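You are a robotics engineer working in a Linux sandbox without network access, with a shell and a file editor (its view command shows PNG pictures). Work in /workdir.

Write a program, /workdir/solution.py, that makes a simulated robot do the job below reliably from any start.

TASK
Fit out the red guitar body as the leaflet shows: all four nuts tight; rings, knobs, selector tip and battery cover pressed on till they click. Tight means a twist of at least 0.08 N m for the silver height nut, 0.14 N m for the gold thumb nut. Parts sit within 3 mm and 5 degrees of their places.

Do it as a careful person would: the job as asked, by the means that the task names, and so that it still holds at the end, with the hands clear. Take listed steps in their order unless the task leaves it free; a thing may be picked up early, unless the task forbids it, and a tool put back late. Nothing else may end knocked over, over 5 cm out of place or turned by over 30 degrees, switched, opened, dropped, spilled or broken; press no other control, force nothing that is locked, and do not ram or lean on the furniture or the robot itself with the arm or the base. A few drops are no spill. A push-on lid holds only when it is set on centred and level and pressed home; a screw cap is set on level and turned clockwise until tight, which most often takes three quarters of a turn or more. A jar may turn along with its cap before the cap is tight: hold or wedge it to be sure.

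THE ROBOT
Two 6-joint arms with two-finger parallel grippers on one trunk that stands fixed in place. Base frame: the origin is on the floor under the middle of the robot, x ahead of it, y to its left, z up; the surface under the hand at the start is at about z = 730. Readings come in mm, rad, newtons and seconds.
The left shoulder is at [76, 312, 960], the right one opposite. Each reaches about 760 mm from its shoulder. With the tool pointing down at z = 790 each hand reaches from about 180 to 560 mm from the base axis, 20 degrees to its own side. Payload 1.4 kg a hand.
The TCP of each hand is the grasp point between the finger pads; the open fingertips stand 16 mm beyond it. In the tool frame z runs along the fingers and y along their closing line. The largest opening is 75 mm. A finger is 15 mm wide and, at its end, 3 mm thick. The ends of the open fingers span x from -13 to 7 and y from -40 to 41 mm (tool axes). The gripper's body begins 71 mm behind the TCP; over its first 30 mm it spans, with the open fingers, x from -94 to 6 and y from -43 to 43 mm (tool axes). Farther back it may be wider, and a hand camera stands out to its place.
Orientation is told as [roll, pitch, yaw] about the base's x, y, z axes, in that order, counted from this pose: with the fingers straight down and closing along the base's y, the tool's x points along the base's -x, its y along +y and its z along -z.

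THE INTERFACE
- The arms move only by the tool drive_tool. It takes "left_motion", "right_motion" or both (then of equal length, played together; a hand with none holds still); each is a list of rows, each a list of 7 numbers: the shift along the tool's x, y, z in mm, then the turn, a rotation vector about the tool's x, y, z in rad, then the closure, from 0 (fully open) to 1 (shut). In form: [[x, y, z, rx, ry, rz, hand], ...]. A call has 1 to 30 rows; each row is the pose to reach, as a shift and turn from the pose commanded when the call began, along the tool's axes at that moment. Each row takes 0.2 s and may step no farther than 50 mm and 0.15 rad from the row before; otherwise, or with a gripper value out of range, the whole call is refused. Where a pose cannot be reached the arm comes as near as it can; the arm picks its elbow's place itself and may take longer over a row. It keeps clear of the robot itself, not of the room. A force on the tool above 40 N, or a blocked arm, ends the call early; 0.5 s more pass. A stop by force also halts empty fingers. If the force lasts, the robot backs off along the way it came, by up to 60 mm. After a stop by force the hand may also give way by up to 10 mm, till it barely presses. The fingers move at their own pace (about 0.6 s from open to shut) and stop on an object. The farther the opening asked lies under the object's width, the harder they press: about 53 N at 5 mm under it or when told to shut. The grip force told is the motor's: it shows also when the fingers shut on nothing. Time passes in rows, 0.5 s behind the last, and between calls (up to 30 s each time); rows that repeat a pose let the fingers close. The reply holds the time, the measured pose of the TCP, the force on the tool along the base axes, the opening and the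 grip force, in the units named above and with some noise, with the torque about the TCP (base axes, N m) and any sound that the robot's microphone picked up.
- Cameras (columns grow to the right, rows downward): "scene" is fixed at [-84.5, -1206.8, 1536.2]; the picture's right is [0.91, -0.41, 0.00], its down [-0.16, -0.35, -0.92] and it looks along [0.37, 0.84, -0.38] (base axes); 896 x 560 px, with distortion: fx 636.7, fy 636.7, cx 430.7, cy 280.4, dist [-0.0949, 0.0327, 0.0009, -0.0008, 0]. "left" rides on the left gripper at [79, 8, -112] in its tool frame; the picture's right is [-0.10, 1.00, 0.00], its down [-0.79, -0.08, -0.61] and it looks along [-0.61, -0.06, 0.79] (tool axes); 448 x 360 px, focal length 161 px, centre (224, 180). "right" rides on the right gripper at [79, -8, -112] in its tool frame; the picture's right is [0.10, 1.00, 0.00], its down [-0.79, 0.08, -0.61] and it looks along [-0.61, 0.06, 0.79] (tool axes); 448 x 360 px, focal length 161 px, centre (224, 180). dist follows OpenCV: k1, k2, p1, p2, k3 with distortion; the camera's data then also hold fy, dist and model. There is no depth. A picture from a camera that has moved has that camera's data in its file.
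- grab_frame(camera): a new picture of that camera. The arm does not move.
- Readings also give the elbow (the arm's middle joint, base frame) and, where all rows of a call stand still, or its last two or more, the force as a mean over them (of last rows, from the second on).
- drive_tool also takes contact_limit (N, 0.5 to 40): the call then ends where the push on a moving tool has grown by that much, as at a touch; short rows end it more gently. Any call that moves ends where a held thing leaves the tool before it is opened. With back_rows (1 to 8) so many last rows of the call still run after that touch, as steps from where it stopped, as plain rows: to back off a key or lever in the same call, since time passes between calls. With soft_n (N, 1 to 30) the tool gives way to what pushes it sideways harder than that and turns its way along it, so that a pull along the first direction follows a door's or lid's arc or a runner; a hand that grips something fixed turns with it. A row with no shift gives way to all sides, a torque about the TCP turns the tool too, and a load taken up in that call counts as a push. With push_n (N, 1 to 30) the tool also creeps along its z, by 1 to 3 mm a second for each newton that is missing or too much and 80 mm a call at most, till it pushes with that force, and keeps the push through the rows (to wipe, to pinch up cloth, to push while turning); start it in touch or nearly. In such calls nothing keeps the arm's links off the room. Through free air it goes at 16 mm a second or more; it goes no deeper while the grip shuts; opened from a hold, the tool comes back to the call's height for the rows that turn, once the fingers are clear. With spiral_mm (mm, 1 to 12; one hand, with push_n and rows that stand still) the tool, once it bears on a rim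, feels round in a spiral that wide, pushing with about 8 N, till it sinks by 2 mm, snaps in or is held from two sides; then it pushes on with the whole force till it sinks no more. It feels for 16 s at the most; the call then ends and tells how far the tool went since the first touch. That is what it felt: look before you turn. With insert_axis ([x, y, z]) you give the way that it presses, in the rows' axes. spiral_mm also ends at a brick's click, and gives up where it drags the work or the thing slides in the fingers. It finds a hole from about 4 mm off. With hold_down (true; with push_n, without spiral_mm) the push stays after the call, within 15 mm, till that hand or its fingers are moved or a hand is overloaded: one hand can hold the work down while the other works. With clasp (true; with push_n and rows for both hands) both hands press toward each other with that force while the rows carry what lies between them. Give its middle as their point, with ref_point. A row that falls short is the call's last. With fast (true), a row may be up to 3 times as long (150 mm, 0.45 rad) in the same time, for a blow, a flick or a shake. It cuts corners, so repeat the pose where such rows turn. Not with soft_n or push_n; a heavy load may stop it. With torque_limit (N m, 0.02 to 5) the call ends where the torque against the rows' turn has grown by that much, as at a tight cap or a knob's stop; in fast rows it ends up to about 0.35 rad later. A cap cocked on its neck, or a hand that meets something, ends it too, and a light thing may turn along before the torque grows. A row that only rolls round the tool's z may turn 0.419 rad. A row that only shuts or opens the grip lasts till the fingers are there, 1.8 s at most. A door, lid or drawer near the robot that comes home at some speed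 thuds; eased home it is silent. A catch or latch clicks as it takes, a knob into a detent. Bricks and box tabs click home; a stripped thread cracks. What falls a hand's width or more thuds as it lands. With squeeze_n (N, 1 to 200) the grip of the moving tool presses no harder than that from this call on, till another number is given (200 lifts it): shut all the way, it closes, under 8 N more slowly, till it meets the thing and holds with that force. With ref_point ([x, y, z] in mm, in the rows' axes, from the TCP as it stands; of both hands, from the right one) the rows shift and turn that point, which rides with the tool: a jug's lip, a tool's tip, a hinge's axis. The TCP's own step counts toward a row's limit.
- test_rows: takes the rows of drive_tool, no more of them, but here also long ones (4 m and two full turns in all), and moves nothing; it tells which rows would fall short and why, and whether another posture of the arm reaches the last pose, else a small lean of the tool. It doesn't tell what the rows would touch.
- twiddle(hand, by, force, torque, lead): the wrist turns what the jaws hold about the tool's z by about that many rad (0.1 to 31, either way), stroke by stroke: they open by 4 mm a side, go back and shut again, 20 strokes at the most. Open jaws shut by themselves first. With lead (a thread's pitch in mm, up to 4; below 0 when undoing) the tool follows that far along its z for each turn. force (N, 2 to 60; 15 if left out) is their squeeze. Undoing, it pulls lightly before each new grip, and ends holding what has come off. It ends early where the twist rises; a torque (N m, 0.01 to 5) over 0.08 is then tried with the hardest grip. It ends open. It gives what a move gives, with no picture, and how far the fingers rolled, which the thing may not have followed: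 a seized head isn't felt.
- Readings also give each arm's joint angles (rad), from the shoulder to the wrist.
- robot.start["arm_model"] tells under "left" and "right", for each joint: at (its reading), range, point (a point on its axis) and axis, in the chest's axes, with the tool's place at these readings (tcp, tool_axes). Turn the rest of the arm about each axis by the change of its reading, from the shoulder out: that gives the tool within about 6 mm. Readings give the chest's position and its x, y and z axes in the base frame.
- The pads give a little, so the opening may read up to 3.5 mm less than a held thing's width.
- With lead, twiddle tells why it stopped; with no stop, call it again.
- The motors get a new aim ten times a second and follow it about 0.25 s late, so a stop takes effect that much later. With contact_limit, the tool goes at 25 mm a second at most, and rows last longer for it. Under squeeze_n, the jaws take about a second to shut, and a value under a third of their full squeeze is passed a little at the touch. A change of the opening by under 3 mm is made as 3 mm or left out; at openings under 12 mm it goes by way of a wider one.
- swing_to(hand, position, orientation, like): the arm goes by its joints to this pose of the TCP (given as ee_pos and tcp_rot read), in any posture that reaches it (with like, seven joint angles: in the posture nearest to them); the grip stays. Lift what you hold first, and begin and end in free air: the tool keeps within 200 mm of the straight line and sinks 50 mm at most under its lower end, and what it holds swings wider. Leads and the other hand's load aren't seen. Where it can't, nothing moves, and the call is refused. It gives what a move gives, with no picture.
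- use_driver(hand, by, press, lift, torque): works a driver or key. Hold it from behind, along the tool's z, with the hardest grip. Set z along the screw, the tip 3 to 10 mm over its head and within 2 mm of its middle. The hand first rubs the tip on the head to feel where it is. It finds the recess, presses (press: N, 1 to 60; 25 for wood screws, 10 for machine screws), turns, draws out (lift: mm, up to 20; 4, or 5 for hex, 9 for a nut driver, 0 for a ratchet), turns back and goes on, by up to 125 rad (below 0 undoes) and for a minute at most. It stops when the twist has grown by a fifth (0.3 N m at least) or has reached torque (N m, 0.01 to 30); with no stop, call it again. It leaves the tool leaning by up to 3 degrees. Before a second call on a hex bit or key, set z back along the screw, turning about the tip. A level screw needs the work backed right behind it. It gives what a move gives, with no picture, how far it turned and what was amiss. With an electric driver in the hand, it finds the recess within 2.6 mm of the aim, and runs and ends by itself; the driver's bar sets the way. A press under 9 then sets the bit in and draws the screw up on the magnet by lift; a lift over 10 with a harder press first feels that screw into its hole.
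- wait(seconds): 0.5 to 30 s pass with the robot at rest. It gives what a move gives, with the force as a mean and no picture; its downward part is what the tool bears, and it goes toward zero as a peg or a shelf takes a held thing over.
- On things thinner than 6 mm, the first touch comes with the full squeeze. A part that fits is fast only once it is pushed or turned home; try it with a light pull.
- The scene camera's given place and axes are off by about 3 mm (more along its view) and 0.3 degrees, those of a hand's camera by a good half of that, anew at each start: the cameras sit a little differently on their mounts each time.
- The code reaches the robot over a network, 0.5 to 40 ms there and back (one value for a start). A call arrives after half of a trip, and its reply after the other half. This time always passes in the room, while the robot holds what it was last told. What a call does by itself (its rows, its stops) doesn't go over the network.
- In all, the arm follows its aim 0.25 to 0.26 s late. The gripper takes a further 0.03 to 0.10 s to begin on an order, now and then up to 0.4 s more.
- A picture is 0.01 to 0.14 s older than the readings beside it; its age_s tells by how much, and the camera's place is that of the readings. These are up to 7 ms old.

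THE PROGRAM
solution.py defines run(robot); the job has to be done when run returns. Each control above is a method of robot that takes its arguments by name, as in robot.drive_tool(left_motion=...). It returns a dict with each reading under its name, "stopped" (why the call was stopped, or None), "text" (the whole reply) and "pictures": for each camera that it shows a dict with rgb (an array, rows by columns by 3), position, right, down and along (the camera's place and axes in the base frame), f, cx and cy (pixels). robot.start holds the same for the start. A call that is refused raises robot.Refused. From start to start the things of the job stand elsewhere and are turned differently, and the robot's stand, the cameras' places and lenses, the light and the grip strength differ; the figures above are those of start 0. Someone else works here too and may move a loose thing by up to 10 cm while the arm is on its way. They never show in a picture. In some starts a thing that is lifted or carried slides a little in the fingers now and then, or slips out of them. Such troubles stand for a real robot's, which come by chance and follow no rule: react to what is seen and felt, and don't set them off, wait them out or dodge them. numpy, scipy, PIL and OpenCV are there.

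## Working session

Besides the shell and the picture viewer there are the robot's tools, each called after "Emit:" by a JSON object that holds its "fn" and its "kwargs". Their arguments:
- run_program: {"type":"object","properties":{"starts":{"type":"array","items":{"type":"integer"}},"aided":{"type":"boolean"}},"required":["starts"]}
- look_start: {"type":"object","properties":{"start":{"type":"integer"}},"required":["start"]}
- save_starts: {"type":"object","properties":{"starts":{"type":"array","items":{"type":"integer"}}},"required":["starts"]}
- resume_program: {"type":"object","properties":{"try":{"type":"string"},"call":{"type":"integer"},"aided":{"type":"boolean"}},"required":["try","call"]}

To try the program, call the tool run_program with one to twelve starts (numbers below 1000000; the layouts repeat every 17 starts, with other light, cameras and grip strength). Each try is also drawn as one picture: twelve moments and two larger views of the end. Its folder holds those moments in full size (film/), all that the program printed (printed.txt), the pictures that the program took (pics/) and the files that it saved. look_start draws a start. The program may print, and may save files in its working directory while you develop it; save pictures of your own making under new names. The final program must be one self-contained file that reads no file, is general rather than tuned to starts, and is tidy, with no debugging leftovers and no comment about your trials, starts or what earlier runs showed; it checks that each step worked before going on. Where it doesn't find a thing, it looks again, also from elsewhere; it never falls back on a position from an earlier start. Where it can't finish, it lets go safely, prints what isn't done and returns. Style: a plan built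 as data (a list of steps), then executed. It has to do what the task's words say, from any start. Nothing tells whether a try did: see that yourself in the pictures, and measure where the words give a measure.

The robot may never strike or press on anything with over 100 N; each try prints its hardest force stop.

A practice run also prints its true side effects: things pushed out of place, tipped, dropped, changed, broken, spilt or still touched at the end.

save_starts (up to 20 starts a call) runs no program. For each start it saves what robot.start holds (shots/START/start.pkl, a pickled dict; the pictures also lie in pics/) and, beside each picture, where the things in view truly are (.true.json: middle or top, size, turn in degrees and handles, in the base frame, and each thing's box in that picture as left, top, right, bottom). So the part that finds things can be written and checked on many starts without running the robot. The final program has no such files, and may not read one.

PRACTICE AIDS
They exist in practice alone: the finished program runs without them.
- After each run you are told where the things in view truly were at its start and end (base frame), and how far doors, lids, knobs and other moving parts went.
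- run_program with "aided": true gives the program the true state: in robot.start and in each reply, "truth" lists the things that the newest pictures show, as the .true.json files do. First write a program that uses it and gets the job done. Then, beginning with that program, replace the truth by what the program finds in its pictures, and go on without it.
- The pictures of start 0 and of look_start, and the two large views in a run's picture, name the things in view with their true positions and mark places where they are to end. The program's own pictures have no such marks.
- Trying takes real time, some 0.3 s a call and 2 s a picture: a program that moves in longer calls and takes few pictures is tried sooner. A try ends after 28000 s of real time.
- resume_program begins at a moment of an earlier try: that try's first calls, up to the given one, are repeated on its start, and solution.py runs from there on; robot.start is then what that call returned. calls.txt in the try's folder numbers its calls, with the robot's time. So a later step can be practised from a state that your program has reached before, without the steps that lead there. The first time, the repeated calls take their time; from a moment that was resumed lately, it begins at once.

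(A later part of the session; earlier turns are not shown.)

```bash
cd /workdir && sed -n 330,544p dev/70_act.py; cat dev/80_job.py
```

```text
        cov = spread([1.0, 1.0, 0.3], [0.003, 0.003, 0.02]) + hand.geometry.doubt(hand.q, hand.lag, part.place)
        result = fit([view], part.kind.shape, part.pose, cov, (3, 2, 2), screens=self.screens())
        note(tag="fit", score=result.score, pose=result.pose, view=view.pose, kind=part.kind.name)
        say(f"    base {result.score:.2f} {result.pose[:3, 3]}")
        return result.pose if result.score > 0.4 else part.pose

    def insert(self, hand, step, base):
        """Bring the load over its place and dab it on the rim, each time where the hole most likely is, till it sinks in."""
        part = hand.load
        tools = step.goal(base) @ part.kind.alike @ inv(hand.hold)
        cost, lift = pose_costs(hand, self.ground(part), tools, hand.width, step.drop + 1, spare=0.02)
        if not np.isfinite(cost.min()):
            raise Trouble(f"the {part.kind.name} can't be brought to its place in this hold")
        tool, lift = tools[cost.argmin()], lift[cost.argmin()]
        goal, self.trying = tool @ hand.hold, tool
        say(f"  fitting at tilt {np.degrees(angle(tool[:3, 2], -Z)):.0f} lift {lift:.1f}")

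        def aim():
            view = self.look_at_body(hand)
            moved = self.refit_load(hand, view)
            shift = self.refit_base(hand, view, base) @ inv(base.pose) if base else np.eye(4)
            return frame(apply(shift, goal[:3, 3]), levelled(shift, 0)[:3, :3] @ goal[:3, :3]) @ inv(hand.hold), moved

        top, enough, jams = step.entry, min(0.6 * step.entry, 5.0), 0
        hand.travel(raised(tool, top + 24), 3)
        hand.settle(raised(aim()[0], top + 11), 2)
        grid = np.stack(np.meshgrid(*[np.arange(-5, 5.1, 0.25)] * 2), -1)
        far = (grid ** 2).sum(-1) - 0.5 * (grid @ tool[:2, 0]) ** 2
        belief = fresh = np.exp(-far / (2 * 1.1 ** 2)) + 0.08 * np.exp(-far / (2 * 2.5 ** 2))
        for attempt in range(24):
            tool, moved = aim()
            belief = fresh if moved > 2.5 else belief
            feeling = attempt == 0 and step.entry < 6
            offset = 4.5 * unit(tool[:2, 1]) if feeling else grid.reshape(-1, 2)[cv2.GaussianBlur(belief, (0, 0), 3).argmax()]
            landed, now = self.dab(hand, tool, offset, top, 1 if feeling else 4)
            say(f"  dab {attempt} aim {offset} top {top:.1f} landed {landed} now {now}")
            if now[2] < top - enough and np.linalg.norm(now[:2]) < 7 and not feeling:
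                jams += 1
                if self.sink(hand, tool, lift) or jams > 1 and not step.clicks:
                    return
            else:
                belief = belief * (1 - 0.6 * np.exp(-(((grid - landed[:2]) ** 2).sum(-1) / 1.2 ** 2) ** 2))
                top = now[2] if feeling else max(top, min(now[2], top + 2))
            hand.glide(raised(hand.pose, tool[2, 3] + top + 9 - hand.pose[2, 3]), shake=())
            if jams > 3:
                break
        raise Trouble(f"the {part.kind.name} did not go in")

    def dab(self, hand, tool, offset, top, stirs):
        """Come down on one spot and stir; gives where the tool landed and where it got to, from its goal."""
        hand.settle(hand.over(frame(tool[:3, 3] + [*offset, top], tool[:3, :3]), 8), 1.0)
        hand.dip(hand.pose[2, 3] - tool[2, 3] - top + 5)
        landed = now = twist_to(tool, hand.pose)[:3]
        for _ in range(stirs):
            if now[2] < top - 6:
                break
            hand.wiggle()
            before, now = now, twist_to(tool, hand.pose)[:3]
            if before[2] - now[2] < 0.7:
                break
        return landed, now

    def sink(self, hand, tool, lift):
        """Lower a load that has entered its hole, as far as the fingers can follow; False if it sticks."""
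        goal = frame([*hand.pose[:2, 3], tool[2, 3] + lift], tool[:3, :3])
        left = hand.glide(raised(goal, -1.5))[2] - 1.5 if hand.pose[2, 3] > goal[2, 3] + 2 else 0
        for force in (2, 4, 6, 8):
            say(f"  sink left {left:.1f} {reading(hand)}")
            if left < 1.5:
                break
            hand.wiggle(force, 4)
            left = hand.pose[2, 3] - goal[2, 3]
        return left < 4

    def press_home(self, hand, point=None):
        """Press harder and harder till there is a click."""
        clicks = self.clicks
        for force in range(12, 49, 6):
            if hand.press(force, point) > 33 or self.clicks > clicks:
                break

    def place(self, step):
        """Fetch a part, put it in its place, press it on if it is to click, and let go; gives the part."""
        base = next((part for part in self.parts if part.fitted and part.kind is step.on), None)
        hand = self.fetch(step, step.goal(base))
        self.doubts = []
        part, clicks = hand.load, self.clicks
        try:
            self.insert(hand, step, base)
            if step.clicks and self.clicks == clicks:
                self.press_home(hand)
        except Trouble:
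            if not step.clicks or self.clicks == clicks:
                raise
        self.let_go(hand)
        part.pose, part.seat, part.fitted, self.trying = step.goal(base), frame(step.seat), True, None
        part.clicked = self.clicks > clicks
        hand.rise(HOVER)
        return part

    def inspect(self, part, home):
        """Where a part truly sits that should be at home, from one view or, in doubt, from more; None if it is not there."""
        hand, kind, views = self.busy, part.kind, []
        cov = spread([0.8, 0.8, 4], [0.05, 0.05, 0.02])
        for turn in (None, 1.2, -1.2):
            if turn is None or self.face(hand, home[:3, 3], 150, 0.2, turn):
                views.append(self.look_at_body(hand))
                fits = [fit(views, kind.shape, raised(home, high), cov, (3, 2, 2), home, self.screens())
                        for high in (0, 3, 7, 12)]
                best = max(fits, key=lambda result: result.score - 0.015 * apart(result.pose, home, 20))
                note(tag="fit", score=best.score, pose=best.pose, view=views[-1].pose, kind=kind.name)
                say(f"  inspect {best.score:.2f} n {best.amount:.0f} like {Likeness(kind, views, home[:3, 3]).of(best.pose):.2f} off {twist_to(home, best.pose) * [1, 1, 1, 57, 57, 57]} {truth_only(hand, part)}")
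                if best.score > 0.4 and sits(kind, best.pose, home):
                    break
        return best.pose if best.score > 0.4 or Likeness(kind, views, home[:3, 3]).of(best.pose) > 0 else None

    def poke(self, part, side, to_click):
        """Press on a part's top, toward this side, with shut fingers."""
        point = top_of(part, side)
        _, hand, tool = plan_touch(self.hands, self.ground(part), point)
        if hand is None:
            return
        say(f"  poke at {point} {hand.side} tilt {np.degrees(angle(tool[:3, 2], -Z)):.0f}")
        clicks = self.clicks
        self.touch(hand, tool, self.look_at_body)
        if to_click:
            self.press_home(hand, apply(inv(tool), point))
        else:
            hand.wiggle(5, 2)
        say(f"    felt {hand.pose[2, 3] - tool[2, 3]:.1f}")
        part.clicked |= self.clicks > clicks
        hand.rise(HOVER)
        hand.grip(40)

    def make_sure(self, part, step):
        """See that a part sits in its place and has clicked if it should; if not, help it down, or give it up as loose."""
        home = part.pose
        for side in (0 * X, X, -X, None):
            pose = home if part.clicked or part.turned else self.inspect(part, home)
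            if pose is not None and sits(part.kind, pose, home) and (part.clicked or not step.clicks or side is None):
                if step.covers:
                    part.pose = levelled(pose, home[2, 3])
                    self.body_marks[step.covers] = (part.kind.shape, part.pose)
                return
            if pose is None or side is None:
                break
            uphill = unit(-pose[:3, 2] * [1, 1, 0] + 0.05 * side) * (pose[2, 2] < 0.997 or side.any())
            part.pose = pose
            try:
                self.poke(part, 0.6 * part.kind.radius * uphill, step.clicks)
            finally:
                part.pose = home
        self.parts.remove(part)
        raise Trouble(f"the {part.kind.name} did not come to sit in its place")

    def tighten(self, nut, step):
        """Screw a nut down, stroke by stroke, till it resists with more than its twist in two grips running."""
        plan = plan_stroke(self.hands, self.ground(nut), nut)
        if plan is None:
            raise Trouble(f"no way was found to turn the {nut.kind.name}")
        hand, tool, arc = plan
        centre, width, whole = nut.seat[:3, 3], nut.kind.pinches[0].width, 2 * np.pi * NUT_TURNS
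        self.use(hand)
        hand.opening, self.trying = width + 2 * NUT_ROOM, tool
        hand.travel(raised(tool, HOVER), 3)
        say(f"  strokes {hand.side} tilt {np.degrees(angle(tool[:3, 2], -Z)):.0f} turn {np.degrees(arc):.0f}")
        nut.turned, firm_grips = min(nut.turned, whole), 0
        for stroke in range(int(1.3 * whole / arc) + 4):
            if stroke % 3 == 0 or nut.turned > whole - 0.5:
                self.look_at_body(hand)
            high = step.thread * max(0, 1 - (nut.turned + arc / 2) / whole)
            start, nut.pose = raised(tool, high), raised(nut.seat, high)
            miss = hand.come_down(start, 13, 1.8)
            if np.linalg.norm(miss) > 5:
                raise Trouble(f"the fingers did not get round the {nut.kind.name}")
            hand.grip(0, squeeze_n=200)
            say(f"    miss {miss} w {hand.width} {truth_only(hand, nut)}")
            if abs(hand.width - width + 1.3) > 2.6:
                raise Trouble(f"the {nut.kind.name} was not between the fingers")
            made, firm = self.stroke(hand, nut, start, arc, step.twist, firm_grips)
            firm_grips = firm_grips + 1 if firm else 0
            hand.grip(width + 2 * NUT_ROOM)
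            end = about(centre, -made) @ raised(start, 18)
            hand.glide(end, shake=(), step=8)
            if firm_grips >= (2 if nut.turned > 0.97 * whole else 4):
                hand.rise(HOVER - 18)
                self.loosen(1.5)
                nut.pose, self.trying = nut.seat, None
                pose = None if nut.turned > 0.97 * whole else self.inspect(nut, nut.seat)
                if pose is None or pose[2, 3] < centre[2] + 2.5:
                    return
                raise Trouble(f"the {nut.kind.name} stuck before it was down")
            hand.circle(end, centre, made)
        raise Trouble(f"the {nut.kind.name} did not come tight")

    def stroke(self, hand, nut, start, arc, twist, wary):
        """Turn a gripped nut, in small steps near its stop; gives how far, and whether it resisted with the twist."""
        centre, width, made = nut.seat[:3, 3], hand.width, 0.0
        limit = np.percentile(nut.twists + 5 * [FREE_TWIST], 85) + twist + 0.06
        while made < arc - 0.1 and abs(hand.width - width) < 2:
            free = 2 * np.pi * NUT_TURNS - 1.0 - nut.turned
            slipping = abs(hand.width - width) > 0.6
            piece = min(0.2 if wary or slipping else np.clip(free, 0.2, 1.4), arc - made)
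            felt = hand.circle(about(centre, -made) @ start, centre, -piece, 2.0)
            made, nut.turned = made + piece, nut.turned + piece
            say(f"    turned {nut.turned / 2 / np.pi:.2f} twist {felt:.2f} of {limit:.2f} w {hand.width} off {twist_to(about(centre, -made) @ start, hand.pose) * [1, 1, 1, 57, 57, 57]}")
            if felt > limit:
                return made, True
            nut.twists += [felt] * (free > 1.4)
        return made, False


def sits(kind, pose, home):
    miss = twist_to(home, pose)
    return np.linalg.norm(miss[:3]) < 2.8 and np.linalg.norm(miss[3:]) < max(0.07, 2.2 / kind.radius)


# ---------------------------------------------------------------- the job


@dataclass(eq=False)
class Step:
    """One part of the leaflet, and how it goes on."""
    number: int  # of the leaflet's picture
    kind: Kind
    seat: tuple  # the part's middle when it is home
    entry: float  # how far over its seat, or its first thread, it meets the rim
    drop: float = 0.0  # how far over its seat it may be let go
    thread: float = 0.0  # how far it is screwed down
    twist: float = 0.0  # and with how many N m at least
    clicks: bool = False
    on: Kind = None  # the fitted part that it goes onto and is lined up with
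    covers: str = None  # the pocket that it hides

    def goal(self, base=None):
        """Where the part goes in; on a base, it follows that one's play."""
        pose = frame(np.add(self.seat, self.thread * Z))
        return pose if base is None else base.pose @ inv(base.seat) @ pose


PLAN = [
    Step(2, HEIGHT_NUT, (BRIDGE_X, BRIDGE_Y, 6), 14.5, drop=2, thread=5, twist=0.08),
    Step(2, HEIGHT_NUT, (BRIDGE_X, -BRIDGE_Y, 6), 14.5, drop=2, thread=5, twist=0.08),
    Step(2, TAILPIECE, (TAIL_X, 0, 9), 22.5, drop=6),
    Step(3, BRIDGE, (BRIDGE_X, 0, 15), 11.5, drop=4),
    Step(3, THUMB_NUT, (TAIL_X, TAIL_Y, 22), 3.2, thread=6, twist=0.14),
    Step(3, THUMB_NUT, (TAIL_X, -TAIL_Y, 22), 3.2, thread=6, twist=0.14),
    Step(4, SILVER_PICKUP, (PICKUP_X[0], 0, -1), 14, drop=6, covers="silver pickup"),
    Step(4, BLACK_PICKUP, (PICKUP_X[1], 0, -1), 14, drop=6, covers="black pickup"),
    Step(5, RING, (PICKUP_X[0], 0, 4), 11.6, clicks=True, on=SILVER_PICKUP),
    Step(5, RING, (PICKUP_X[1], 0, 4), 11.6, clicks=True, on=BLACK_PICKUP),
    Step(6, BATTERY, (*BATTERY_AT, -14), 22.5, drop=16),
    Step(6, SELECTOR, (*SELECTOR_AT, 5), 16, drop=5, covers="selector"),
    Step(6, PLATE, (*PLATE_AT, 2), 14.5, drop=5, covers="plate"),
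    Step(7, COVER, (*BATTERY_AT, 5), 4, clicks=True, covers="battery"),
    Step(7, TIP, (*SELECTOR_AT, 23.5), 11.5, clicks=True, on=SELECTOR),
    Step(7, KNOB, (PLATE_AT[0] + SHAFT_X, PLATE_AT[1], 15), 12, clicks=True, on=PLATE),
    Step(7, KNOB, (PLATE_AT[0] - SHAFT_X, PLATE_AT[1], 15), 12, clicks=True, on=PLATE),
]
TRIES = 5


def do_step(bench, step):
    """Carry one step out, with new tries after troubles."""
    part = None
    for tries_left in reversed(range(TRIES)):
        try:
            if part not in bench.parts:
                part = bench.place(step)
            bench.make_sure(part, step)
            if step.thread:
                bench.tighten(part, step)
            bench.loosen(0.7)
            return
        except Trouble as trouble:
            say(f"  TROUBLE {trouble} | {last_stop()}")
            with contextlib.suppress(Trouble):
                bench.recover()
            if not tries_left:
                raise Trouble(f"at step {step.number} of the leaflet, {trouble}") from trouble


def run(robot):
    bench, left = Bench(robot), list(PLAN)
    try:
        bench.start_up()
        say(known_parts(bench))
        while left:
            do_step(bench, left[0])
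            del left[0]
    except Trouble as trouble:
        print(f"Stopped: {trouble}.")
    for hand in sorted(bench.hands, key=lambda hand: hand is not bench.busy):
        with contextlib.suppress(Trouble):
            hand.travel(PARKED)
    print("Not done: " + ", ".join(step.kind.name for step in left) if left else "The guitar is fitted out.")
```

```bash
cd /workdir && cat dev/60_see.py dev/50_body.py
```

```text
# ---------------------------------------------------------------- recognising and locating the parts

NET_WIDTHS = (20, 32, 40, 40)
NET_DOWN, NET_UP = (1, 2, 2, 1), (0, 1, 1)  # the residual layers at each level
RANDOM = np.random.default_rng(0)


def recognise(rgb):
    """Label a picture at half its size with a small U-shaped convolutional net.

    The channels are the chance of each kind of part, that of any part, and how far up
    its own axis (0 to 1) the part's visible surface is.
    """
    stream = io.BytesIO(zlib.decompress(base64.b85decode("".join(NET_WEIGHTS.split()))))

    def layer(x, n, size=1):
        scale, bias = np.frombuffer(stream.read(4 * n), "<f2").reshape(2, n).astype(np.float32)
        weights = np.frombuffer(stream.read(size * size * x.shape[2] * n), np.int8).reshape(size, size, -1, n) * scale
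        padded = np.pad(x, [(size // 2,) * 2] * 2 + [(0, 0)])
        return bias + sum(padded[i:i + len(x), j:j + x.shape[1]] @ weights[i, j] for i, j in np.ndindex(size, size))

    def residual(x, times):
        for _ in range(times):
            x = x + np.maximum(layer(x, x.shape[2], 3), 0)
        return x

    x = np.sqrt(np.pad(rgb, [(0, -n % 16) for n in rgb.shape[:2]] + [(0, 0)], "edge") / np.float32(255)) * 4 - 2.4
    levels = []
    for n, times in zip(NET_WIDTHS, NET_DOWN):
        x = np.concatenate([x[i::2, j::2] for i, j in np.ndindex(2, 2)], 2)
        x = residual(np.maximum(layer(x, n, 1 if levels else 3), 0), times)
        levels.append(x)
    for skip, times in zip(levels[-2::-1], NET_UP):
        x = residual(skip + layer(x, skip.shape[2]).repeat(2, 0).repeat(2, 1), times)
    x = layer(x, len(KINDS) + 2)[:rgb.shape[0] // 2, :rgb.shape[1] // 2]
    odds = np.exp(x[..., :-1] - x[..., :-1].max(2, keepdims=True))
    chance = odds[..., 1:] / odds.sum(2, keepdims=True)
    return np.dstack([chance, chance.sum(2), x[..., -1]])


class Chart:
    """How strongly each kind of part has been seen on each spot of the bench; near and new pictures count most."""

    CELL = 4.0

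    def __init__(self, ground, body):
        axes = [np.arange(a, a + n * ground.CELL, self.CELL) for a, n in zip(ground.CORNER, ground.SIZE)]
        self.xy = np.stack(np.meshgrid(*axes), -1)
        self.height = ground.height(self.xy)
        on_table = ((self.xy > TABLE.min(0)) & (self.xy < TABLE.max(0))).all(2)
        self.bench = on_table & (self.height < 1) & (self.xy @ body[0, :2] + body[0, 3] > TRUNK_CORNER[0] + 50)
        self.seen = np.zeros((*self.height.shape, len(KINDS)), np.float32)
        self.weight = np.zeros(self.height.shape, np.float32)

    def add(self, view, screens):
        points = np.dstack([self.xy, self.height + 7])
        distance = np.linalg.norm(points - view.eye, axis=2)
        ok = self.bench & (distance < np.minimum(480, 2.8 * (view.eye[2] - self.height)))
        ok[ok] = view.shows(points[ok], 4, screens)
        weight = (200 / distance[ok]) ** 4
        self.weight[ok] = np.minimum(self.weight[ok], 0.6) + weight
        i, j = np.clip(view.project(points[ok])[0] / 2, 0, view.size / 2 - 1).astype(int).T
        self.seen[ok] += (weight / self.weight[ok])[:, None] * (view.labels[j, i, :len(KINDS)] - self.seen[ok])

    def forget(self, kind, place, radius):
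        near = np.linalg.norm(self.xy - place[:2], axis=2) < radius
        self.seen[near, KINDS.index(kind)], self.weight[near] = 0, np.minimum(self.weight[near], 0.1)

    def expect(self, part):
        """Enter a part that has just been set down."""
        near = np.linalg.norm(self.xy - part.place[:2], axis=2) < np.sqrt(part.kind.area / np.pi)
        self.seen[near], self.weight[near] = np.eye(len(KINDS))[KINDS.index(part.kind)], 0.6

    def spots(self, kind, taken, n):
        """The n likeliest places of this kind, away from those that are taken."""
        sigma = 0.5 * kind.radius + 3
        mass = cv2.GaussianBlur(self.seen[..., KINDS.index(kind)], (0, 0), sigma / self.CELL)
        mass *= 2 * np.pi * (sigma ** 2 + 0.25 * kind.radius ** 2) / kind.area
        found = []
        for i in range(len(taken) + n):
            peak = np.unravel_index(mass.argmax(), mass.shape)
            spot = taken[i][:2] if i < len(taken) else self.xy[peak]
            if i >= len(taken) and mass[peak] > 0.1:
                found.append(np.r_[spot, self.height[peak]])
            mass[np.linalg.norm(self.xy - spot, axis=2) < kind.radius + 14] = 0
        return found


class Likeness:
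    """How well a part at given poses matches some pictures: their labels (up to 1) and their edges (as much again)."""

    def __init__(self, kind, views, place):
        self.kind, self.looks = kind, []
        z = kind.skin[:, 2]
        self.level = np.abs(z) / kind.top if kind.two_sided else (z - kind.bottom) / (kind.top - kind.bottom)
        for view in views:
            labels = view.labels
            own, other = labels[..., KINDS.index(kind)], labels[..., -2] - labels[..., KINDS.index(kind)]
            uv = np.stack(np.meshgrid(*[np.arange(0.5, n, 2) for n in view.size]), -1)
            middle, depth = view.project(place)
            near = np.linalg.norm(uv - middle, axis=2) < (1.5 * kind.radius + 30) * view.f / depth
            rays, clear = view.rays(uv[near]), np.zeros(own.shape, np.float32)
            beyond = view.eye + rays * ((place[2] + 1 - view.eye[2]) / np.minimum(rays[:, 2], -0.05))[:, None]
            clear[near] = view.shows(beyond, 0, FIXTURES[:1], kind.shape)
            gain = 2 * own + other - 1
            labels = np.dstack([np.where(clear > 0, gain, 0.6 * np.maximum(gain, 0)), own, labels[..., -1], clear])
            self.looks.append((view, labels, np.linalg.norm(view.eye - place) ** -2))

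    def __call__(self, R, p, blur=None):
        total = sum(weight * (self.filling(view, labels, R, p) + (self.edges(view, labels, R, p, blur) if blur else 0))
                    for view, labels, weight in self.looks)
        return total / sum(weight for _, _, weight in self.looks)

    def of(self, pose):
        return self(pose[None, :3, :3], pose[None, :3, 3], 0.5)[0]

    def filling(self, view, labels, R, p):
        kind = self.kind
        points = kind.skin @ R.transpose(0, 2, 1) + p[:, None]
        area = np.maximum((unit(view.eye - p)[:, None] @ R)[:, 0] @ kind.facing.T, 0) / kind.area
        uv = view.project(points)[0]
        gain, own, level, _ = sample(labels, uv / 2 - 0.25).transpose(2, 0, 1)
        area *= in_sight(view, points, uv)
        return (area * (gain - 1.2 * own * np.abs(level - self.level))).sum(1)

    def edges(self, view, labels, R, p, blur):
        eye = ((view.eye - p)[:, None] @ R)[:, 0]
        e = self.kind.shape.edges
        seen = self.kind.edge_sights[(unit(eye) @ SIGHTS.T).argmax(1)]
        sight = unit(eye[:, None] - e[:, :3])
        f1, f2 = (sight * e[:, 6:9]).sum(-1), (sight * e[:, 9:12]).sum(-1)
        seen = seen & np.where(e[:, 12] > 0, f1 * f2 < 0, np.maximum(f1, f2) > 0.12)
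        i, j = np.nonzero(seen)
        points = (R[i] @ e[j, :3, None])[..., 0] + p[i]
        uv = view.project(points)[0]
        along = view.project(points + 0.1 * (R[i] @ e[j, 3:6, None])[..., 0])[0] - uv
        weight = e[j, 13] * np.linalg.norm(along, axis=1) * in_sight(view, points, uv)
        weight *= sample_list(labels, uv / 2 - 0.25)[:, 3]
        xx, xy, yy = sample_list(view.slopes(blur), uv).T
        dx, dy = unit(along).T
        step = np.maximum(xx * dy * dy - 2 * xy * dx * dy + yy * dx * dx - 0.5 * (xx * dx * dx + 2 * xy * dx * dy + yy * dy * dy), 0)
        found = np.sqrt(step)
        usual = self.kind.edge_length * view.f / np.linalg.norm(view.eye - p, axis=1) * 0.1
        return 2 * np.bincount(i, weight * (found - 0.3), len(R)) / usual


def sample_list(image, uv):
    padded = np.pad(uv, [(0, -len(uv) % 256), (0, 0)])
    return sample(image, padded.reshape(-1, 256, 2)).reshape(len(padded), -1)[:len(uv)] if len(uv) else np.zeros((0, image.shape[2]))


def in_sight(view, points, uv):
    """Which of these points lie in the picture and not behind the board's edge."""
    share = np.clip((BOARD_Z - BODY_Z - points[..., 2:]) / (view.eye[2] - points[..., 2:]), 0, 1)
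    crossing = points[..., :2] + share * (view.eye[:2] - points[..., :2])
    behind = (share[..., 0] > 0.005) & ((crossing > BOARD.min(0)) & (crossing < BOARD.max(0))).all(-1)
    return ((uv > 0) & (uv < view.size)).all(-1) & ~behind


def evolve(value, R, p, shift, turn, blurs, size=60, along=False):
    """A random search for the pose of the highest value, from these poses, in ever smaller steps.

    shift and turn are the first steps' sizes along each axis, or their directions if along is set.
    """
    for i, blur in enumerate(blurs):
        best = np.argsort(-value(R, p, blur))[np.arange(size) % 5]
        step = RANDOM.normal(size=(size, 6)) * 0.72 ** i * (np.arange(size) >= 5)[:, None]
        step = step[:, [0, 0, 0, 3, 3, 3]] if along else step
        R, p = Rotation.from_rotvec(step[:, 3:] * turn).as_matrix() @ R[best], p[best] + step[:, :3] * shift
    values = value(R, p, blurs[-1])
    return frame(p[values.argmax()], R[values.argmax()])


def locate(kind, views, ground, spot, leaning=True):
    """How well the pictures show a part near a spot, and its pose there: flat, or leaning on something."""
    likeness = Likeness(kind, views, spot)
    feet = np.vstack([kind.corners, kind.skin[::3]])

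    def gaps(R, p):
        points = feet @ R.transpose(0, 2, 1) + p[:, None]
        return points[..., 2] - ground.floor(points[..., :2])

    def standing(R, p, blur):
        p[:, 2] -= gaps(R, p).min(1)
        return likeness(R, p, blur)

    def free(R, p, blur):
        gap = gaps(R, p)
        return likeness(R, p, blur) - 0.04 * np.maximum(gap.min(1), 0) + 0.4 * np.minimum(gap + 0.5, 0).mean(1)

    def rated(pose, unlikely=0.0):
        R, p = pose[None, :3, :3], pose[None, :3, 3]
        gap = gaps(R, p)[0]
        borne = apply(pose, feet[gap < max(gap.min(), 0) + 1.5])[:, :2].astype(np.float32)
        tipping = -cv2.pointPolygonTest(cv2.convexHull(borne), pose[:2, 3].tolist(), True)
        return free(R, p, 0.5)[0] - np.clip(0.03 * (tipping - 1), 0, 0.15) - unlikely, pose

    found = []
    for up in kind.lies:
        for quarter in range(1 if kind.round and abs(up[2]) == 1 else 4 if kind.round else 2):
            R = np.array([rot(yaw * Z) @ turn_onto(up, Z) for yaw in (quarter + np.arange(200) / 200) * np.pi / 2])
            p = spot + RANDOM.normal(size=(len(R), 3)) * (5 + 0.1 * kind.radius)
            found.append(rated(evolve(standing, R, p, 3.0, 0.25 * Z, (None, None, None, 1.2, 1.2, 0.5, 0.5, 0.5))))
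    flat = sorted(found, key=lambda entry: -entry[0])
    for (_, pose), toward in itertools.product(flat[:2 * leaning], (X, Y, -X, -Y)):
        slant = RANDOM.uniform(0.3, 1.0, (300, 1)) ** (1 + kind.radius / 25)
        R = Rotation.from_rotvec(slant * (toward + RANDOM.normal(size=(300, 3)) * 0.3)).as_matrix() @ pose[:3, :3]
        pose = evolve(free, R, pose[:3, 3] + RANDOM.normal(size=(300, 3)) * 3, 2.0, 3.5 / kind.radius, (None, None, 1.2, 1.2, 1.2))
        pose = fit(views, kind.shape, pose, spread([2, 2, 1.2], 0.15), (3, 2, 2)).pose
        if min(angle(pose[:3, :3] @ up, Z) for up in kind.lies) * kind.radius > 2.5:
            found.append(rated(pose, 0.06))
    return max(found, key=lambda entry: entry[0])


# ---------------------------------------------------------------- finding the guitar body


def spot_body(view):
    """The pose of the red body's outline in a picture, in the frame of the camera's pose."""
    cell, half = 4.0, 52
    rgb = view.pixels
    red = np.where((rgb[..., 0] > 1.7 * rgb[..., 1:].max(2)) & (rgb[..., 0] > 45), 1, -1).astype(np.float32)
    xs, ys = np.meshgrid(np.arange(50, 1000, cell), np.arange(-550, 550, cell))
    ground = np.stack([xs, ys, np.full_like(xs, BODY_Z)], -1)
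    plan = sample(red, view.project(ground)[0]) * view.shows(ground.reshape(-1, 3)).reshape(xs.shape)
    best = (0, None)
    for yaw in np.arange(72) * np.pi / 36:
        outline = (OUTLINE @ rot(yaw * Z)[:2, :2].T / cell + half).round().astype(np.int32)
        stencil = cv2.polylines(np.zeros((2 * half + 1,) * 2, np.float32), [outline], True, -1, 9)
        match = cv2.matchTemplate(plan.astype(np.float32), cv2.fillPoly(stencil, [outline], 1), cv2.TM_CCORR)
        _, score, _, (i, j) = cv2.minMaxLoc(match)
        if score / np.abs(stencil).sum() > best[0]:
            best = (score / np.abs(stencil).sum(), frame(ground[j + half, i + half], rot(yaw * Z)))
    return best[1] if best[0] > 0.3 else None


def learn_from(hand, view, marks, screens=FIXTURES, expected=np.eye(4), play=0.0):
    """Fit marks to a picture, let the arm learn from it, and put the view and the hand into the marks' frame.

    Gives the marks' pose, or None if they were not made out; they are then taken to be as expected.
    """
    geometry, found = hand.geometry, None

    def fitted(stride, reaches):
        cov = geometry.doubt(hand.q, hand.lag) + play + spread([stride, stride, 0], [0, 0, stride / 300])
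        shifts = itertools.product({-stride, 0, stride}, repeat=3)
        starts = [frame([x, y, 0], rot(turn / 170 * Z)) @ expected for x, y, turn in shifts]
        return max((fit([view], marks, T, cov, reaches, expected, screens) for T in starts), key=lambda r: r.score * r.amount)

    result = fitted(0 if geometry.lessons else 12, (8, 6, 4, 3, 2) if geometry.lessons < 6 else (5, 3, 2))
    if geometry.lessons and result.score < 0.5 and result.amount > 60:
        wider = fitted(5, (5, 3, 2))
        say(f"    wider {result.score:.2f} {wider.score:.2f} {wider.pose[:3, 3]}")
        if wider.score > result.score + 0.25:
            result = wider
            geometry.loosen(4)
    note(tag="marks", score=result.score, amount=result.amount, pose=result.pose, play=np.ndim(play))
    if result.score > 0.5 and result.amount > (20 if geometry.lessons else 90):
        geometry.learn(hand.q, hand.lag, view.pose, result, 6 * play)
        change = hand.pose @ inv(view.tool)
        view.move(change)
        cov = geometry.doubt(hand.q, hand.lag) + play
        found = fit([view], marks, change @ result.pose, cov, (3, 2), expected, screens).pose
    hand.bias = inv(expected if found is None else found)
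    view.move(hand.bias)
    return found


def find_body(hand, marks):
    """Look for the body from one place after another, until its pockets are made out."""
    geometry = hand.geometry
    for x, y, distance in ((510, 0, 330), (510, 0, 260), (500, 150, 330), (500, -150, 330), (400, 0, 380), (620, 0, 380)):
        geometry.reset(frame([0, 0, BODY_Z]))
        goal = hand.reachable_gaze(np.array([x, y, 0.0]), distance, 0.3)
        if goal is None:
            continue
        hand.travel(goal, 4)
        view = hand.look()
        view.move(geometry.body)
        body = spot_body(view)
        if body is not None:
            geometry.reset(body)
            hand.travel(hand.reachable_gaze(np.array([-20.0, 0, 0]), 240, 0.3), 4)
            if learn_from(hand, hand.look(), marks) is not None:
                return
    raise Trouble("the guitar body was not found")
```

```bash
cd /workdir && cat dev/40_arm.py dev/30_fit.py
```

```text
# ---------------------------------------------------------------- the arms

JOINTS = [0, 1, 3, 4, 5, 6]  # the readings of the six real joints
STIFFNESS = np.array([80, 80, 80, 10, 10, 10.0])  # N m per rad
FRICTION = np.array([0.51, 0.97, 0.23, 0.12, 0.13, 0.13])  # N m in each joint without a load
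LOAD_FRICTION = np.array([0, 0.133, 0.197, 0.06, 0.21, 0])  # and the share of its load that adds to it
DROOP = np.array([0, 0.028, 0.07, 0, 0, 0])  # the share of its load that a motor does not make up for
FLEX = np.array([0, 0.06, 0.043, 0.083, 0.083, 0])  # how far a link bends for each rad that its joint trails
HAND_BALLS = np.array([[87, 0, -116, 34], [-40, 0, -62, 86], [-15, 0, -7, 52], [-53, 0, -163, 44.0]])  # middle, radius
TRUNK_CORNER = (154.0, 846.0)  # x and z of the edge of the block that the arms stand on


def read_pose(reply, side):
    roll, pitch, yaw = reply[side + "_tcp_rot"]
    return frame(reply[side + "_ee_pos"], rot(yaw * Z) @ rot(pitch * Y) @ rot(roll * X) @ DOWN)


class Chain:
    """The kinematics of one arm: a turning shoulder, three joints in one plane, and a wrist."""

    def __init__(self, start, side):
        model = start["arm_model"][side]
        self.low, self.high = np.array(model["range"])[JOINTS].T
        self.points = np.array(model["point"])[JOINTS] + start["chest position"]
        self.axes = unit(np.array(model["axis"])[JOINTS])
        self.tool = frame(np.add(model["tcp"], start["chest position"]), np.array(model["tool_axes"]).T)
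        self.tool, axes, self.points = self.links(-np.array(model["at"])[JOINTS])
        self.axes, self.tool[:3, :3] = axes.round(), self.tool[:3, :3].round()
        self.mirror, self.shoulder = -self.axes[0, 2], self.points[0]
        self.points[:, 1] = self.shoulder[1]
        self.points[4] = self.points[5] = self.points[3] + Z * (self.points[4, 2] - self.points[3, 2])
        self.wrist = apply(inv(self.tool), self.points[4]) * [1, 0, 1]
        self.tool[:3, 3] = self.points[4] - self.tool[:3, :3] @ self.wrist

    def links(self, q):
        """The tool's pose, and each joint's axis and place."""
        R, t, axes, points = np.eye(3), np.zeros(3), [], []
        for axis, point, turn in zip(self.axes, self.points, q):
            axes.append(R @ axis)
            points.append(R @ point + t)
            R = R @ rot(axis * turn)
            t = points[-1] - R @ point
        return frame(t, R) @ self.tool, np.array(axes), np.array(points)

    def forward(self, q):
        return self.links(q)[0]

    def jacobian(self, q, origin=None):
        T, axes, points = self.links(q)
        return np.vstack([cross(axes, (T[:3, 3] if origin is None else origin) - points).T, axes.T])

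    def inverse(self, T):
        """The joint angles for one pose or many; NaN where it is too far or too near."""
        offset, upper, fore, hand = np.diff(self.points[:5], axis=0)
        wrist = T[..., :3, :3] @ self.wrist + T[..., :3, 3] - self.shoulder
        azimuth = np.arctan2(wrist[..., 1], wrist[..., 0])
        c, s = np.cos(azimuth)[..., None], np.sin(azimuth)[..., None]
        out, side, up = c * T[..., 0, :3] + s * T[..., 1, :3], c * T[..., 1, :3] - s * T[..., 0, :3], T[..., 2, :3]
        pitch = np.arctan2(out[..., 2], up[..., 2]) % (2 * np.pi)
        swing = np.arccos(np.clip(-self.mirror * side[..., 2], -1, 1))
        u = np.cos(pitch)[..., None] * out - np.sin(pitch)[..., None] * up
        roll = self.mirror * np.arctan2(u[..., 1], u[..., 0])
        r = np.hypot(wrist[..., 0], wrist[..., 1]) - offset[0] - hand[2] * np.sin(pitch)
        z = wrist[..., 2] - offset[2] - hand[2] * np.cos(pitch)
        a, b = np.linalg.norm(upper), np.linalg.norm(fore)
        cosine = (r * r + z * z - a * a - b * b) / (2 * a * b)
        bend = np.arccos(np.where(np.abs(cosine) <= 1, cosine, np.nan))
        lift = np.arctan2(r, z) - np.arctan2(b * np.sin(bend), a + b * np.cos(bend))
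        elbow = bend - np.arctan2(fore[0], fore[2])
        return np.stack([-self.mirror * azimuth, lift, elbow, pitch - lift - elbow, swing, roll], -1)

    def room(self, q):
        """How far (rad) these angles stay from the joints' limits and from a straight elbow."""
        low = np.maximum(self.low, [-1.3, -9, 0.55, -9, 0.5, -9])
        high = np.minimum(self.high, [1.3, 9, 9, 9, 2.6, 9])
        return np.nan_to_num(np.minimum(q - low, high - q), nan=-1).min(-1)

    def clear(self, T):
        """How far the hand at each pose stays from the trunk, and its camera from the shoulder."""
        balls = HAND_BALLS[:, :3] @ np.swapaxes(T[..., :3, :3], -1, -2) + T[..., None, :3, 3]
        trunk = np.linalg.norm(np.maximum(balls[..., ::2] - TRUNK_CORNER, 0), axis=-1) - HAND_BALLS[:, 3]
        return np.minimum(trunk.min(-1), np.linalg.norm(balls[..., 0, :2] - self.shoulder[:2], axis=-1) - 95)

    def friction(self, q):
        """How far each joint trails its command while it moves."""
        return (FRICTION + LOAD_FRICTION * np.abs(self.gravity(q))) / STIFFNESS

    def gravity(self, q):
        """Roughly the weight's torque (N m) about each joint."""
        T, axes, points = self.links(q)
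        masses = [(1.3, points[2], 2), (1.0, points[3], 3), (0.9, apply(T, [-44, 0, -125]), 6)]
        return sum(-0.00981 * m * cross(axes, p - points)[:, 2] * (np.arange(6) < n) for m, p, n in masses)


def camera_pose(picture):
    axes = np.c_[picture["right"], picture["down"], picture["along"]]
    return frame(picture["position"], rot(rotvec(axes)))


class Geometry:
    """Where a hand and its camera truly are over the guitar body, given what the motors read.

    The unknowns are the pose of the robot's base, each joint's offset and sag, the first
    joint's play and the tool's seat. They are learnt from sightings of the body and the board.
    """

    SPREAD = np.r_[0.01, [0.03] * 2, [0.05] * 3, 0.002, 0.002, 0.008, 0.01, 0.1, [0.3] * 3, [0.002] * 3]
    USUAL = np.r_[np.zeros(6), 0.001, 0, 0.01, 0.02, -0.5, np.zeros(6)]
    BASE_SPREAD = np.array([30, 30, 3, 0.01, 0.01, 0.1])

    def __init__(self, start, side):
        self.chain = Chain(start, side)
        self.mount = inv(read_pose(start, side)) @ camera_pose(start["pictures"][side])
        self.mount[:3, 3] = 79, 7.7 * self.chain.mirror, -112.4
        self.reset(frame([0, 0, BODY_Z]))

    def reset(self, body):
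        """Start anew from a rough pose of the body in the base frame."""
        self.body, self.errors, self.lessons = body, self.USUAL, 0
        self.cov = np.diag(np.r_[self.BASE_SPREAD, self.SPREAD] ** 2)
        self.loosen(0)

    def loosen(self, shift):
        """Sum up the sightings so far, and allow that the board has been pushed about so far since."""
        self.cov[:6, :6] += spread([shift, shift, 0], [0, 0, shift / 400])
        self.prior, self.sightings = (self.body, self.errors, np.linalg.inv(self.cov)), []

    def basis(self, q, lag):
        return np.c_[np.eye(6), np.diag(self.chain.gravity(q))[:, 1:5], np.eye(6)[:, 0] * lag]

    def true_joints(self, q, lag):
        return q - FLEX * lag + self.basis(q, lag) @ self.errors[:11]

    def seat(self):
        return frame(self.errors[11:14], rot(self.errors[14:]))

    def tool(self, q, lag=0.0):
        return inv(self.body) @ self.chain.forward(self.true_joints(q, lag)) @ self.seat()

    def rough_joints(self, goals):
        """About the readings for each of these tool poses; NaN where the arm can't take it."""
        T = self.body @ goals
        return np.where(self.chain.clear(T)[..., None] > 8, self.chain.inverse(T) - self.errors[:6], np.nan)

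    def joints(self, goal):
        """The readings at which the tool is truly at the goal."""
        q = self.chain.inverse(self.body @ goal @ inv(self.seat()))
        return q - self.basis(q - self.errors[:6], 0.0) @ self.errors[:11] if np.isfinite(q).all() else q

    def slope(self, q, lag, origin):
        """How the unknowns shift and turn a frame at this origin that rides with the hand."""
        basis, T = self.basis(q, lag), self.tool(q, lag)
        back = np.kron(np.eye(2), self.body[:3, :3].T)
        joints = back @ self.chain.jacobian(self.true_joints(q, lag), apply(self.body, origin))
        seat = carry(T[:3, 3], origin) @ np.kron(np.eye(2), T[:3, :3])
        wobble = joints * [8e-4, 8e-4, 8e-4, 2e-3, 2e-3, 2e-3]
        return np.c_[-carry(np.zeros(3), origin) @ back, joints @ basis, seat], wobble @ wobble.T + spread(0.2, 5e-4)

    def doubt(self, q, lag, origin=np.zeros(3)):
        """The covariance of where the hand's camera sees a frame at the origin."""
        J, noise = self.slope(q, lag, origin)
        return J @ self.cov @ J.T + noise

    def learn(self, q, lag, camera, result, play):
        """Take in a fit of marks that have this play to a picture that was taken to be from this camera pose."""
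        noise = self.slope(q, lag, np.zeros(3))[1] + play
        weight = result.information @ np.linalg.inv(np.eye(6) + noise @ result.information)
        self.sightings.append((q, lag, inv(camera) @ result.pose, weight))
        self.lessons += 1
        for _ in range(2):
            body, errors, A = self.prior
            b = A @ np.r_[twist_to(self.body, body), errors - self.errors]
            for q, lag, seen, weight in self.sightings:
                miss = twist_to(np.eye(4), self.tool(q, lag) @ self.mount @ seen)
                J = self.slope(q, lag, np.zeros(3))[0]
                weight = weight / max(1, miss @ weight @ miss / 12) ** 0.5
                A, b = A + J.T @ weight @ J, b - J.T @ weight @ miss
            self.cov = np.linalg.inv(A)
            step = self.cov @ b
            self.body, self.errors = nudge(self.body, step[:6]), self.errors + step[6:]

    def fit_mount(self, pictures, width):
        """Find the camera's place on the hand from the outline of the open fingers."""
        pieces = [(shape.outline_only(), T) for shape, T in hand_pieces(width)[:2]]
        views = [View(picture, self.mount) for picture in pictures]
        result = fit(views, pieces, np.eye(4), spread(1.7, 0.002), (7, 5, 3, 2))
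        if result.score > 0.5:
            self.mount = inv(result.pose) @ self.mount

# ---------------------------------------------------------------- fitting shapes to pictures


class View:
    """A hand camera's picture, the camera's pose, and the things that hide parts of it."""

    def __init__(self, picture, pose, screens=()):
        self.rgb = np.ascontiguousarray(picture["rgb"])
        self.pixels = self.rgb.astype(np.float32)
        self.f = picture["f"]
        self.centre = np.array([picture["cx"], picture["cy"]]) - 0.5
        self.size = np.array(self.rgb.shape[1::-1])
        self.pose, self.screens, self.tensors = pose, list(screens), {}

    @property
    def eye(self):
        return self.pose[:3, 3]

    def labels(self):
        return recognise(self.rgb)

    def slopes(self, blur):
        """The structure tensor of the colours (xx, xy, yy), smoothed over so many pixels."""
        if blur not in self.tensors:
            dx, dy = (cv2.Sobel(self.pixels, -1, i, 1 - i, scale=0.125) for i in (1, 0))
            tensor = np.dstack([(dx * dx).sum(2), (dx * dy).sum(2), (dy * dy).sum(2)])
            size = np.sqrt(tensor[..., :1] + tensor[..., 2:])
            ridge = (size / (cv2.dilate(size, np.ones((3, 3), np.uint8))[..., None] + 1e-3)) ** 2
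            self.tensors[blur] = cv2.GaussianBlur(tensor * (ridge / (size + 12)) ** 2, (0, 0), blur)
        return self.tensors[blur]

    def move(self, change):
        """Correct the camera's pose, and with it that of the hand."""
        self.pose, self.tool = change @ self.pose, change @ self.tool
        self.screens = [(shape, change @ T) for shape, T in self.screens]

    def project(self, points):
        local = (points - self.eye) @ self.pose[:3, :3]
        depth = np.maximum(local[..., 2], 1.0)
        return local[..., :2] / depth[..., None] * self.f + self.centre, depth

    def rays(self, uv):
        xy = (np.asarray(uv, float) - self.centre) / self.f
        return unit(np.concatenate([xy, np.ones_like(xy[..., :1])], -1) @ self.pose[:3, :3].T)

    def shows(self, points, margin=2, screens=(), owners=None):
        """Which points are in the picture and not behind a screen, other than the shape that they belong to."""
        uv, depth = self.project(points)
        ok = (depth > 20) & (uv > margin).all(1) & (uv < self.size - 1 - margin).all(1)
        for shape, T in [*self.screens, *screens]:
            ask, back = ok & np.not_equal(owners, shape), inv(T)
            if ask.any():
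                ok[ask] = ~shape.blocks(apply(back, points[ask]), apply(back, self.eye))
        return ok


def sample(image, uv, how=cv2.INTER_LINEAR):
    uv = uv.astype(np.float32)
    return cv2.remap(image, uv[..., 0], uv[..., 1], how, borderMode=cv2.BORDER_REPLICATE)


def edge_evidence(view, pieces, T, reach, screens=()):
    """Look across each visible model edge for colour steps.

    pieces are (shape, pose in the model's frame). Gives the edge points, the derivative of
    their offset (px) by the model's twist, their weights, and the offsets and strengths
    of the three best steps at each.
    """
    rows, owners = [], []
    for shape, local in pieces:
        pose = T @ local
        e = shape.seen_from(apply(inv(pose), view.eye))
        rows.append(np.c_[apply(pose, e[:, :3]), e[:, 3:6] @ pose[:3, :3].T, e[:, 13:]])
        owners += [shape] * len(e)
    e = np.vstack(rows)
    e = e[view.shows(e[:, :3], 2, screens, np.array(owners, object))]
    if len(e) < 3:
        return None
    points = e[:, :3]
    uv, depth = view.project(points)
    along = view.project(points + 0.1 * e[:, 3:6])[0] - uv
    weight = e[:, 6] * np.minimum(np.linalg.norm(along, axis=1) * 10, 1.5)
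    along = unit(along)
    normal = np.c_[-along[:, 1], along[:, 0]]
    steps = np.arange(-reach - 1.5, reach + 1.6, 0.5)
    line = uv[:, None] + steps[:, None] * normal[:, None]
    profile = sum(sample(view.pixels, line + s * along[:, None], cv2.INTER_CUBIC)
                  for s in (-0.8, 0, 0.8)) / 3
    change = profile[:, 3:] - profile[:, :-3]
    steps = (steps[3:] + steps[:-3]) / 2
    size = np.where(e[:, 7:] > 0, np.maximum(change[..., 0], 0) * 1.5, np.linalg.norm(change, axis=2))
    before, middle, after = size[:, :-2], size[:, 1:-1], size[:, 2:]
    peak = np.where((middle > before) & (middle >= after), middle, 0)
    offset = steps[1:-1] + 0.25 * np.clip((after - before) / (2 * middle - before - after + 1e-3), -1, 1)
    near_best = cv2.dilate(size, np.ones((1, 11), np.uint8))[:, 1:-1]
    strength = peak ** 2 / (peak ** 2 + 18 ** 2) * np.minimum(1.6 * peak / (near_best + 1e-3), 1) ** 2
    best = np.argsort(-strength * np.exp(-0.5 * (offset / reach) ** 2), 1)[:, :3]
    pull = np.c_[normal * view.f, -((uv - view.centre) * normal).sum(1)] / depth[:, None]
    pull = pull @ view.pose[:3, :3].T
    slope = np.c_[pull, cross(points - T[:3, 3], pull)]
    return points, slope, weight, np.take_along_axis(offset, best, 1), np.take_along_axis(strength, best, 1)


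@dataclass
class Fit:
    pose: np.ndarray
    information: np.ndarray  # what the pictures alone tell of the pose
    score: float = 0.0  # the share of the visible edges that were found
    amount: float = 0.0  # how much edge was visible


def fit(views, pieces, start, cov, reaches=(5, 3, 2), prior=None, screens=()):
    """Move a model from its start pose until its edges lie on those of the pictures."""
    if isinstance(pieces, Shape):
        pieces = [(pieces, np.eye(4))]
    prior = start if prior is None else prior
    stiffness = np.linalg.inv(cov)
    result = Fit(start, np.zeros((6, 6)))
    for reach in reaches:
        found = [edge_evidence(view, pieces, result.pose, reach, screens) for view in views]
        found = [f for f in found if f is not None]
        if not found:
            break
        _, slope, weight, offset, strength = (np.concatenate(part) for part in zip(*found))
        home, step = twist_to(result.pose, prior), np.zeros(6)
        for sigma in np.geomspace(0.55 * reach, max(0.2 * reach, 0.6), 6):
            match = strength * np.exp(-0.5 * ((offset - (slope @ step)[:, None]) / sigma) ** 2)
            share = match / (match.sum(1, keepdims=True) + 0.1)
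            trust = weight / max(sigma, 0.8) ** 2
            information = slope.T @ (slope * (trust * share.sum(1))[:, None])
            wish = slope.T @ (trust * (share * offset).sum(1))
            step = np.linalg.solve(information + stiffness, wish + stiffness @ home)
        match = strength * np.exp(-0.5 * ((offset - (slope @ step)[:, None]) / 0.7) ** 2)
        result = Fit(nudge(result.pose, step), information, weight @ match.max(1) / weight.sum(), weight.sum())
    return result
```

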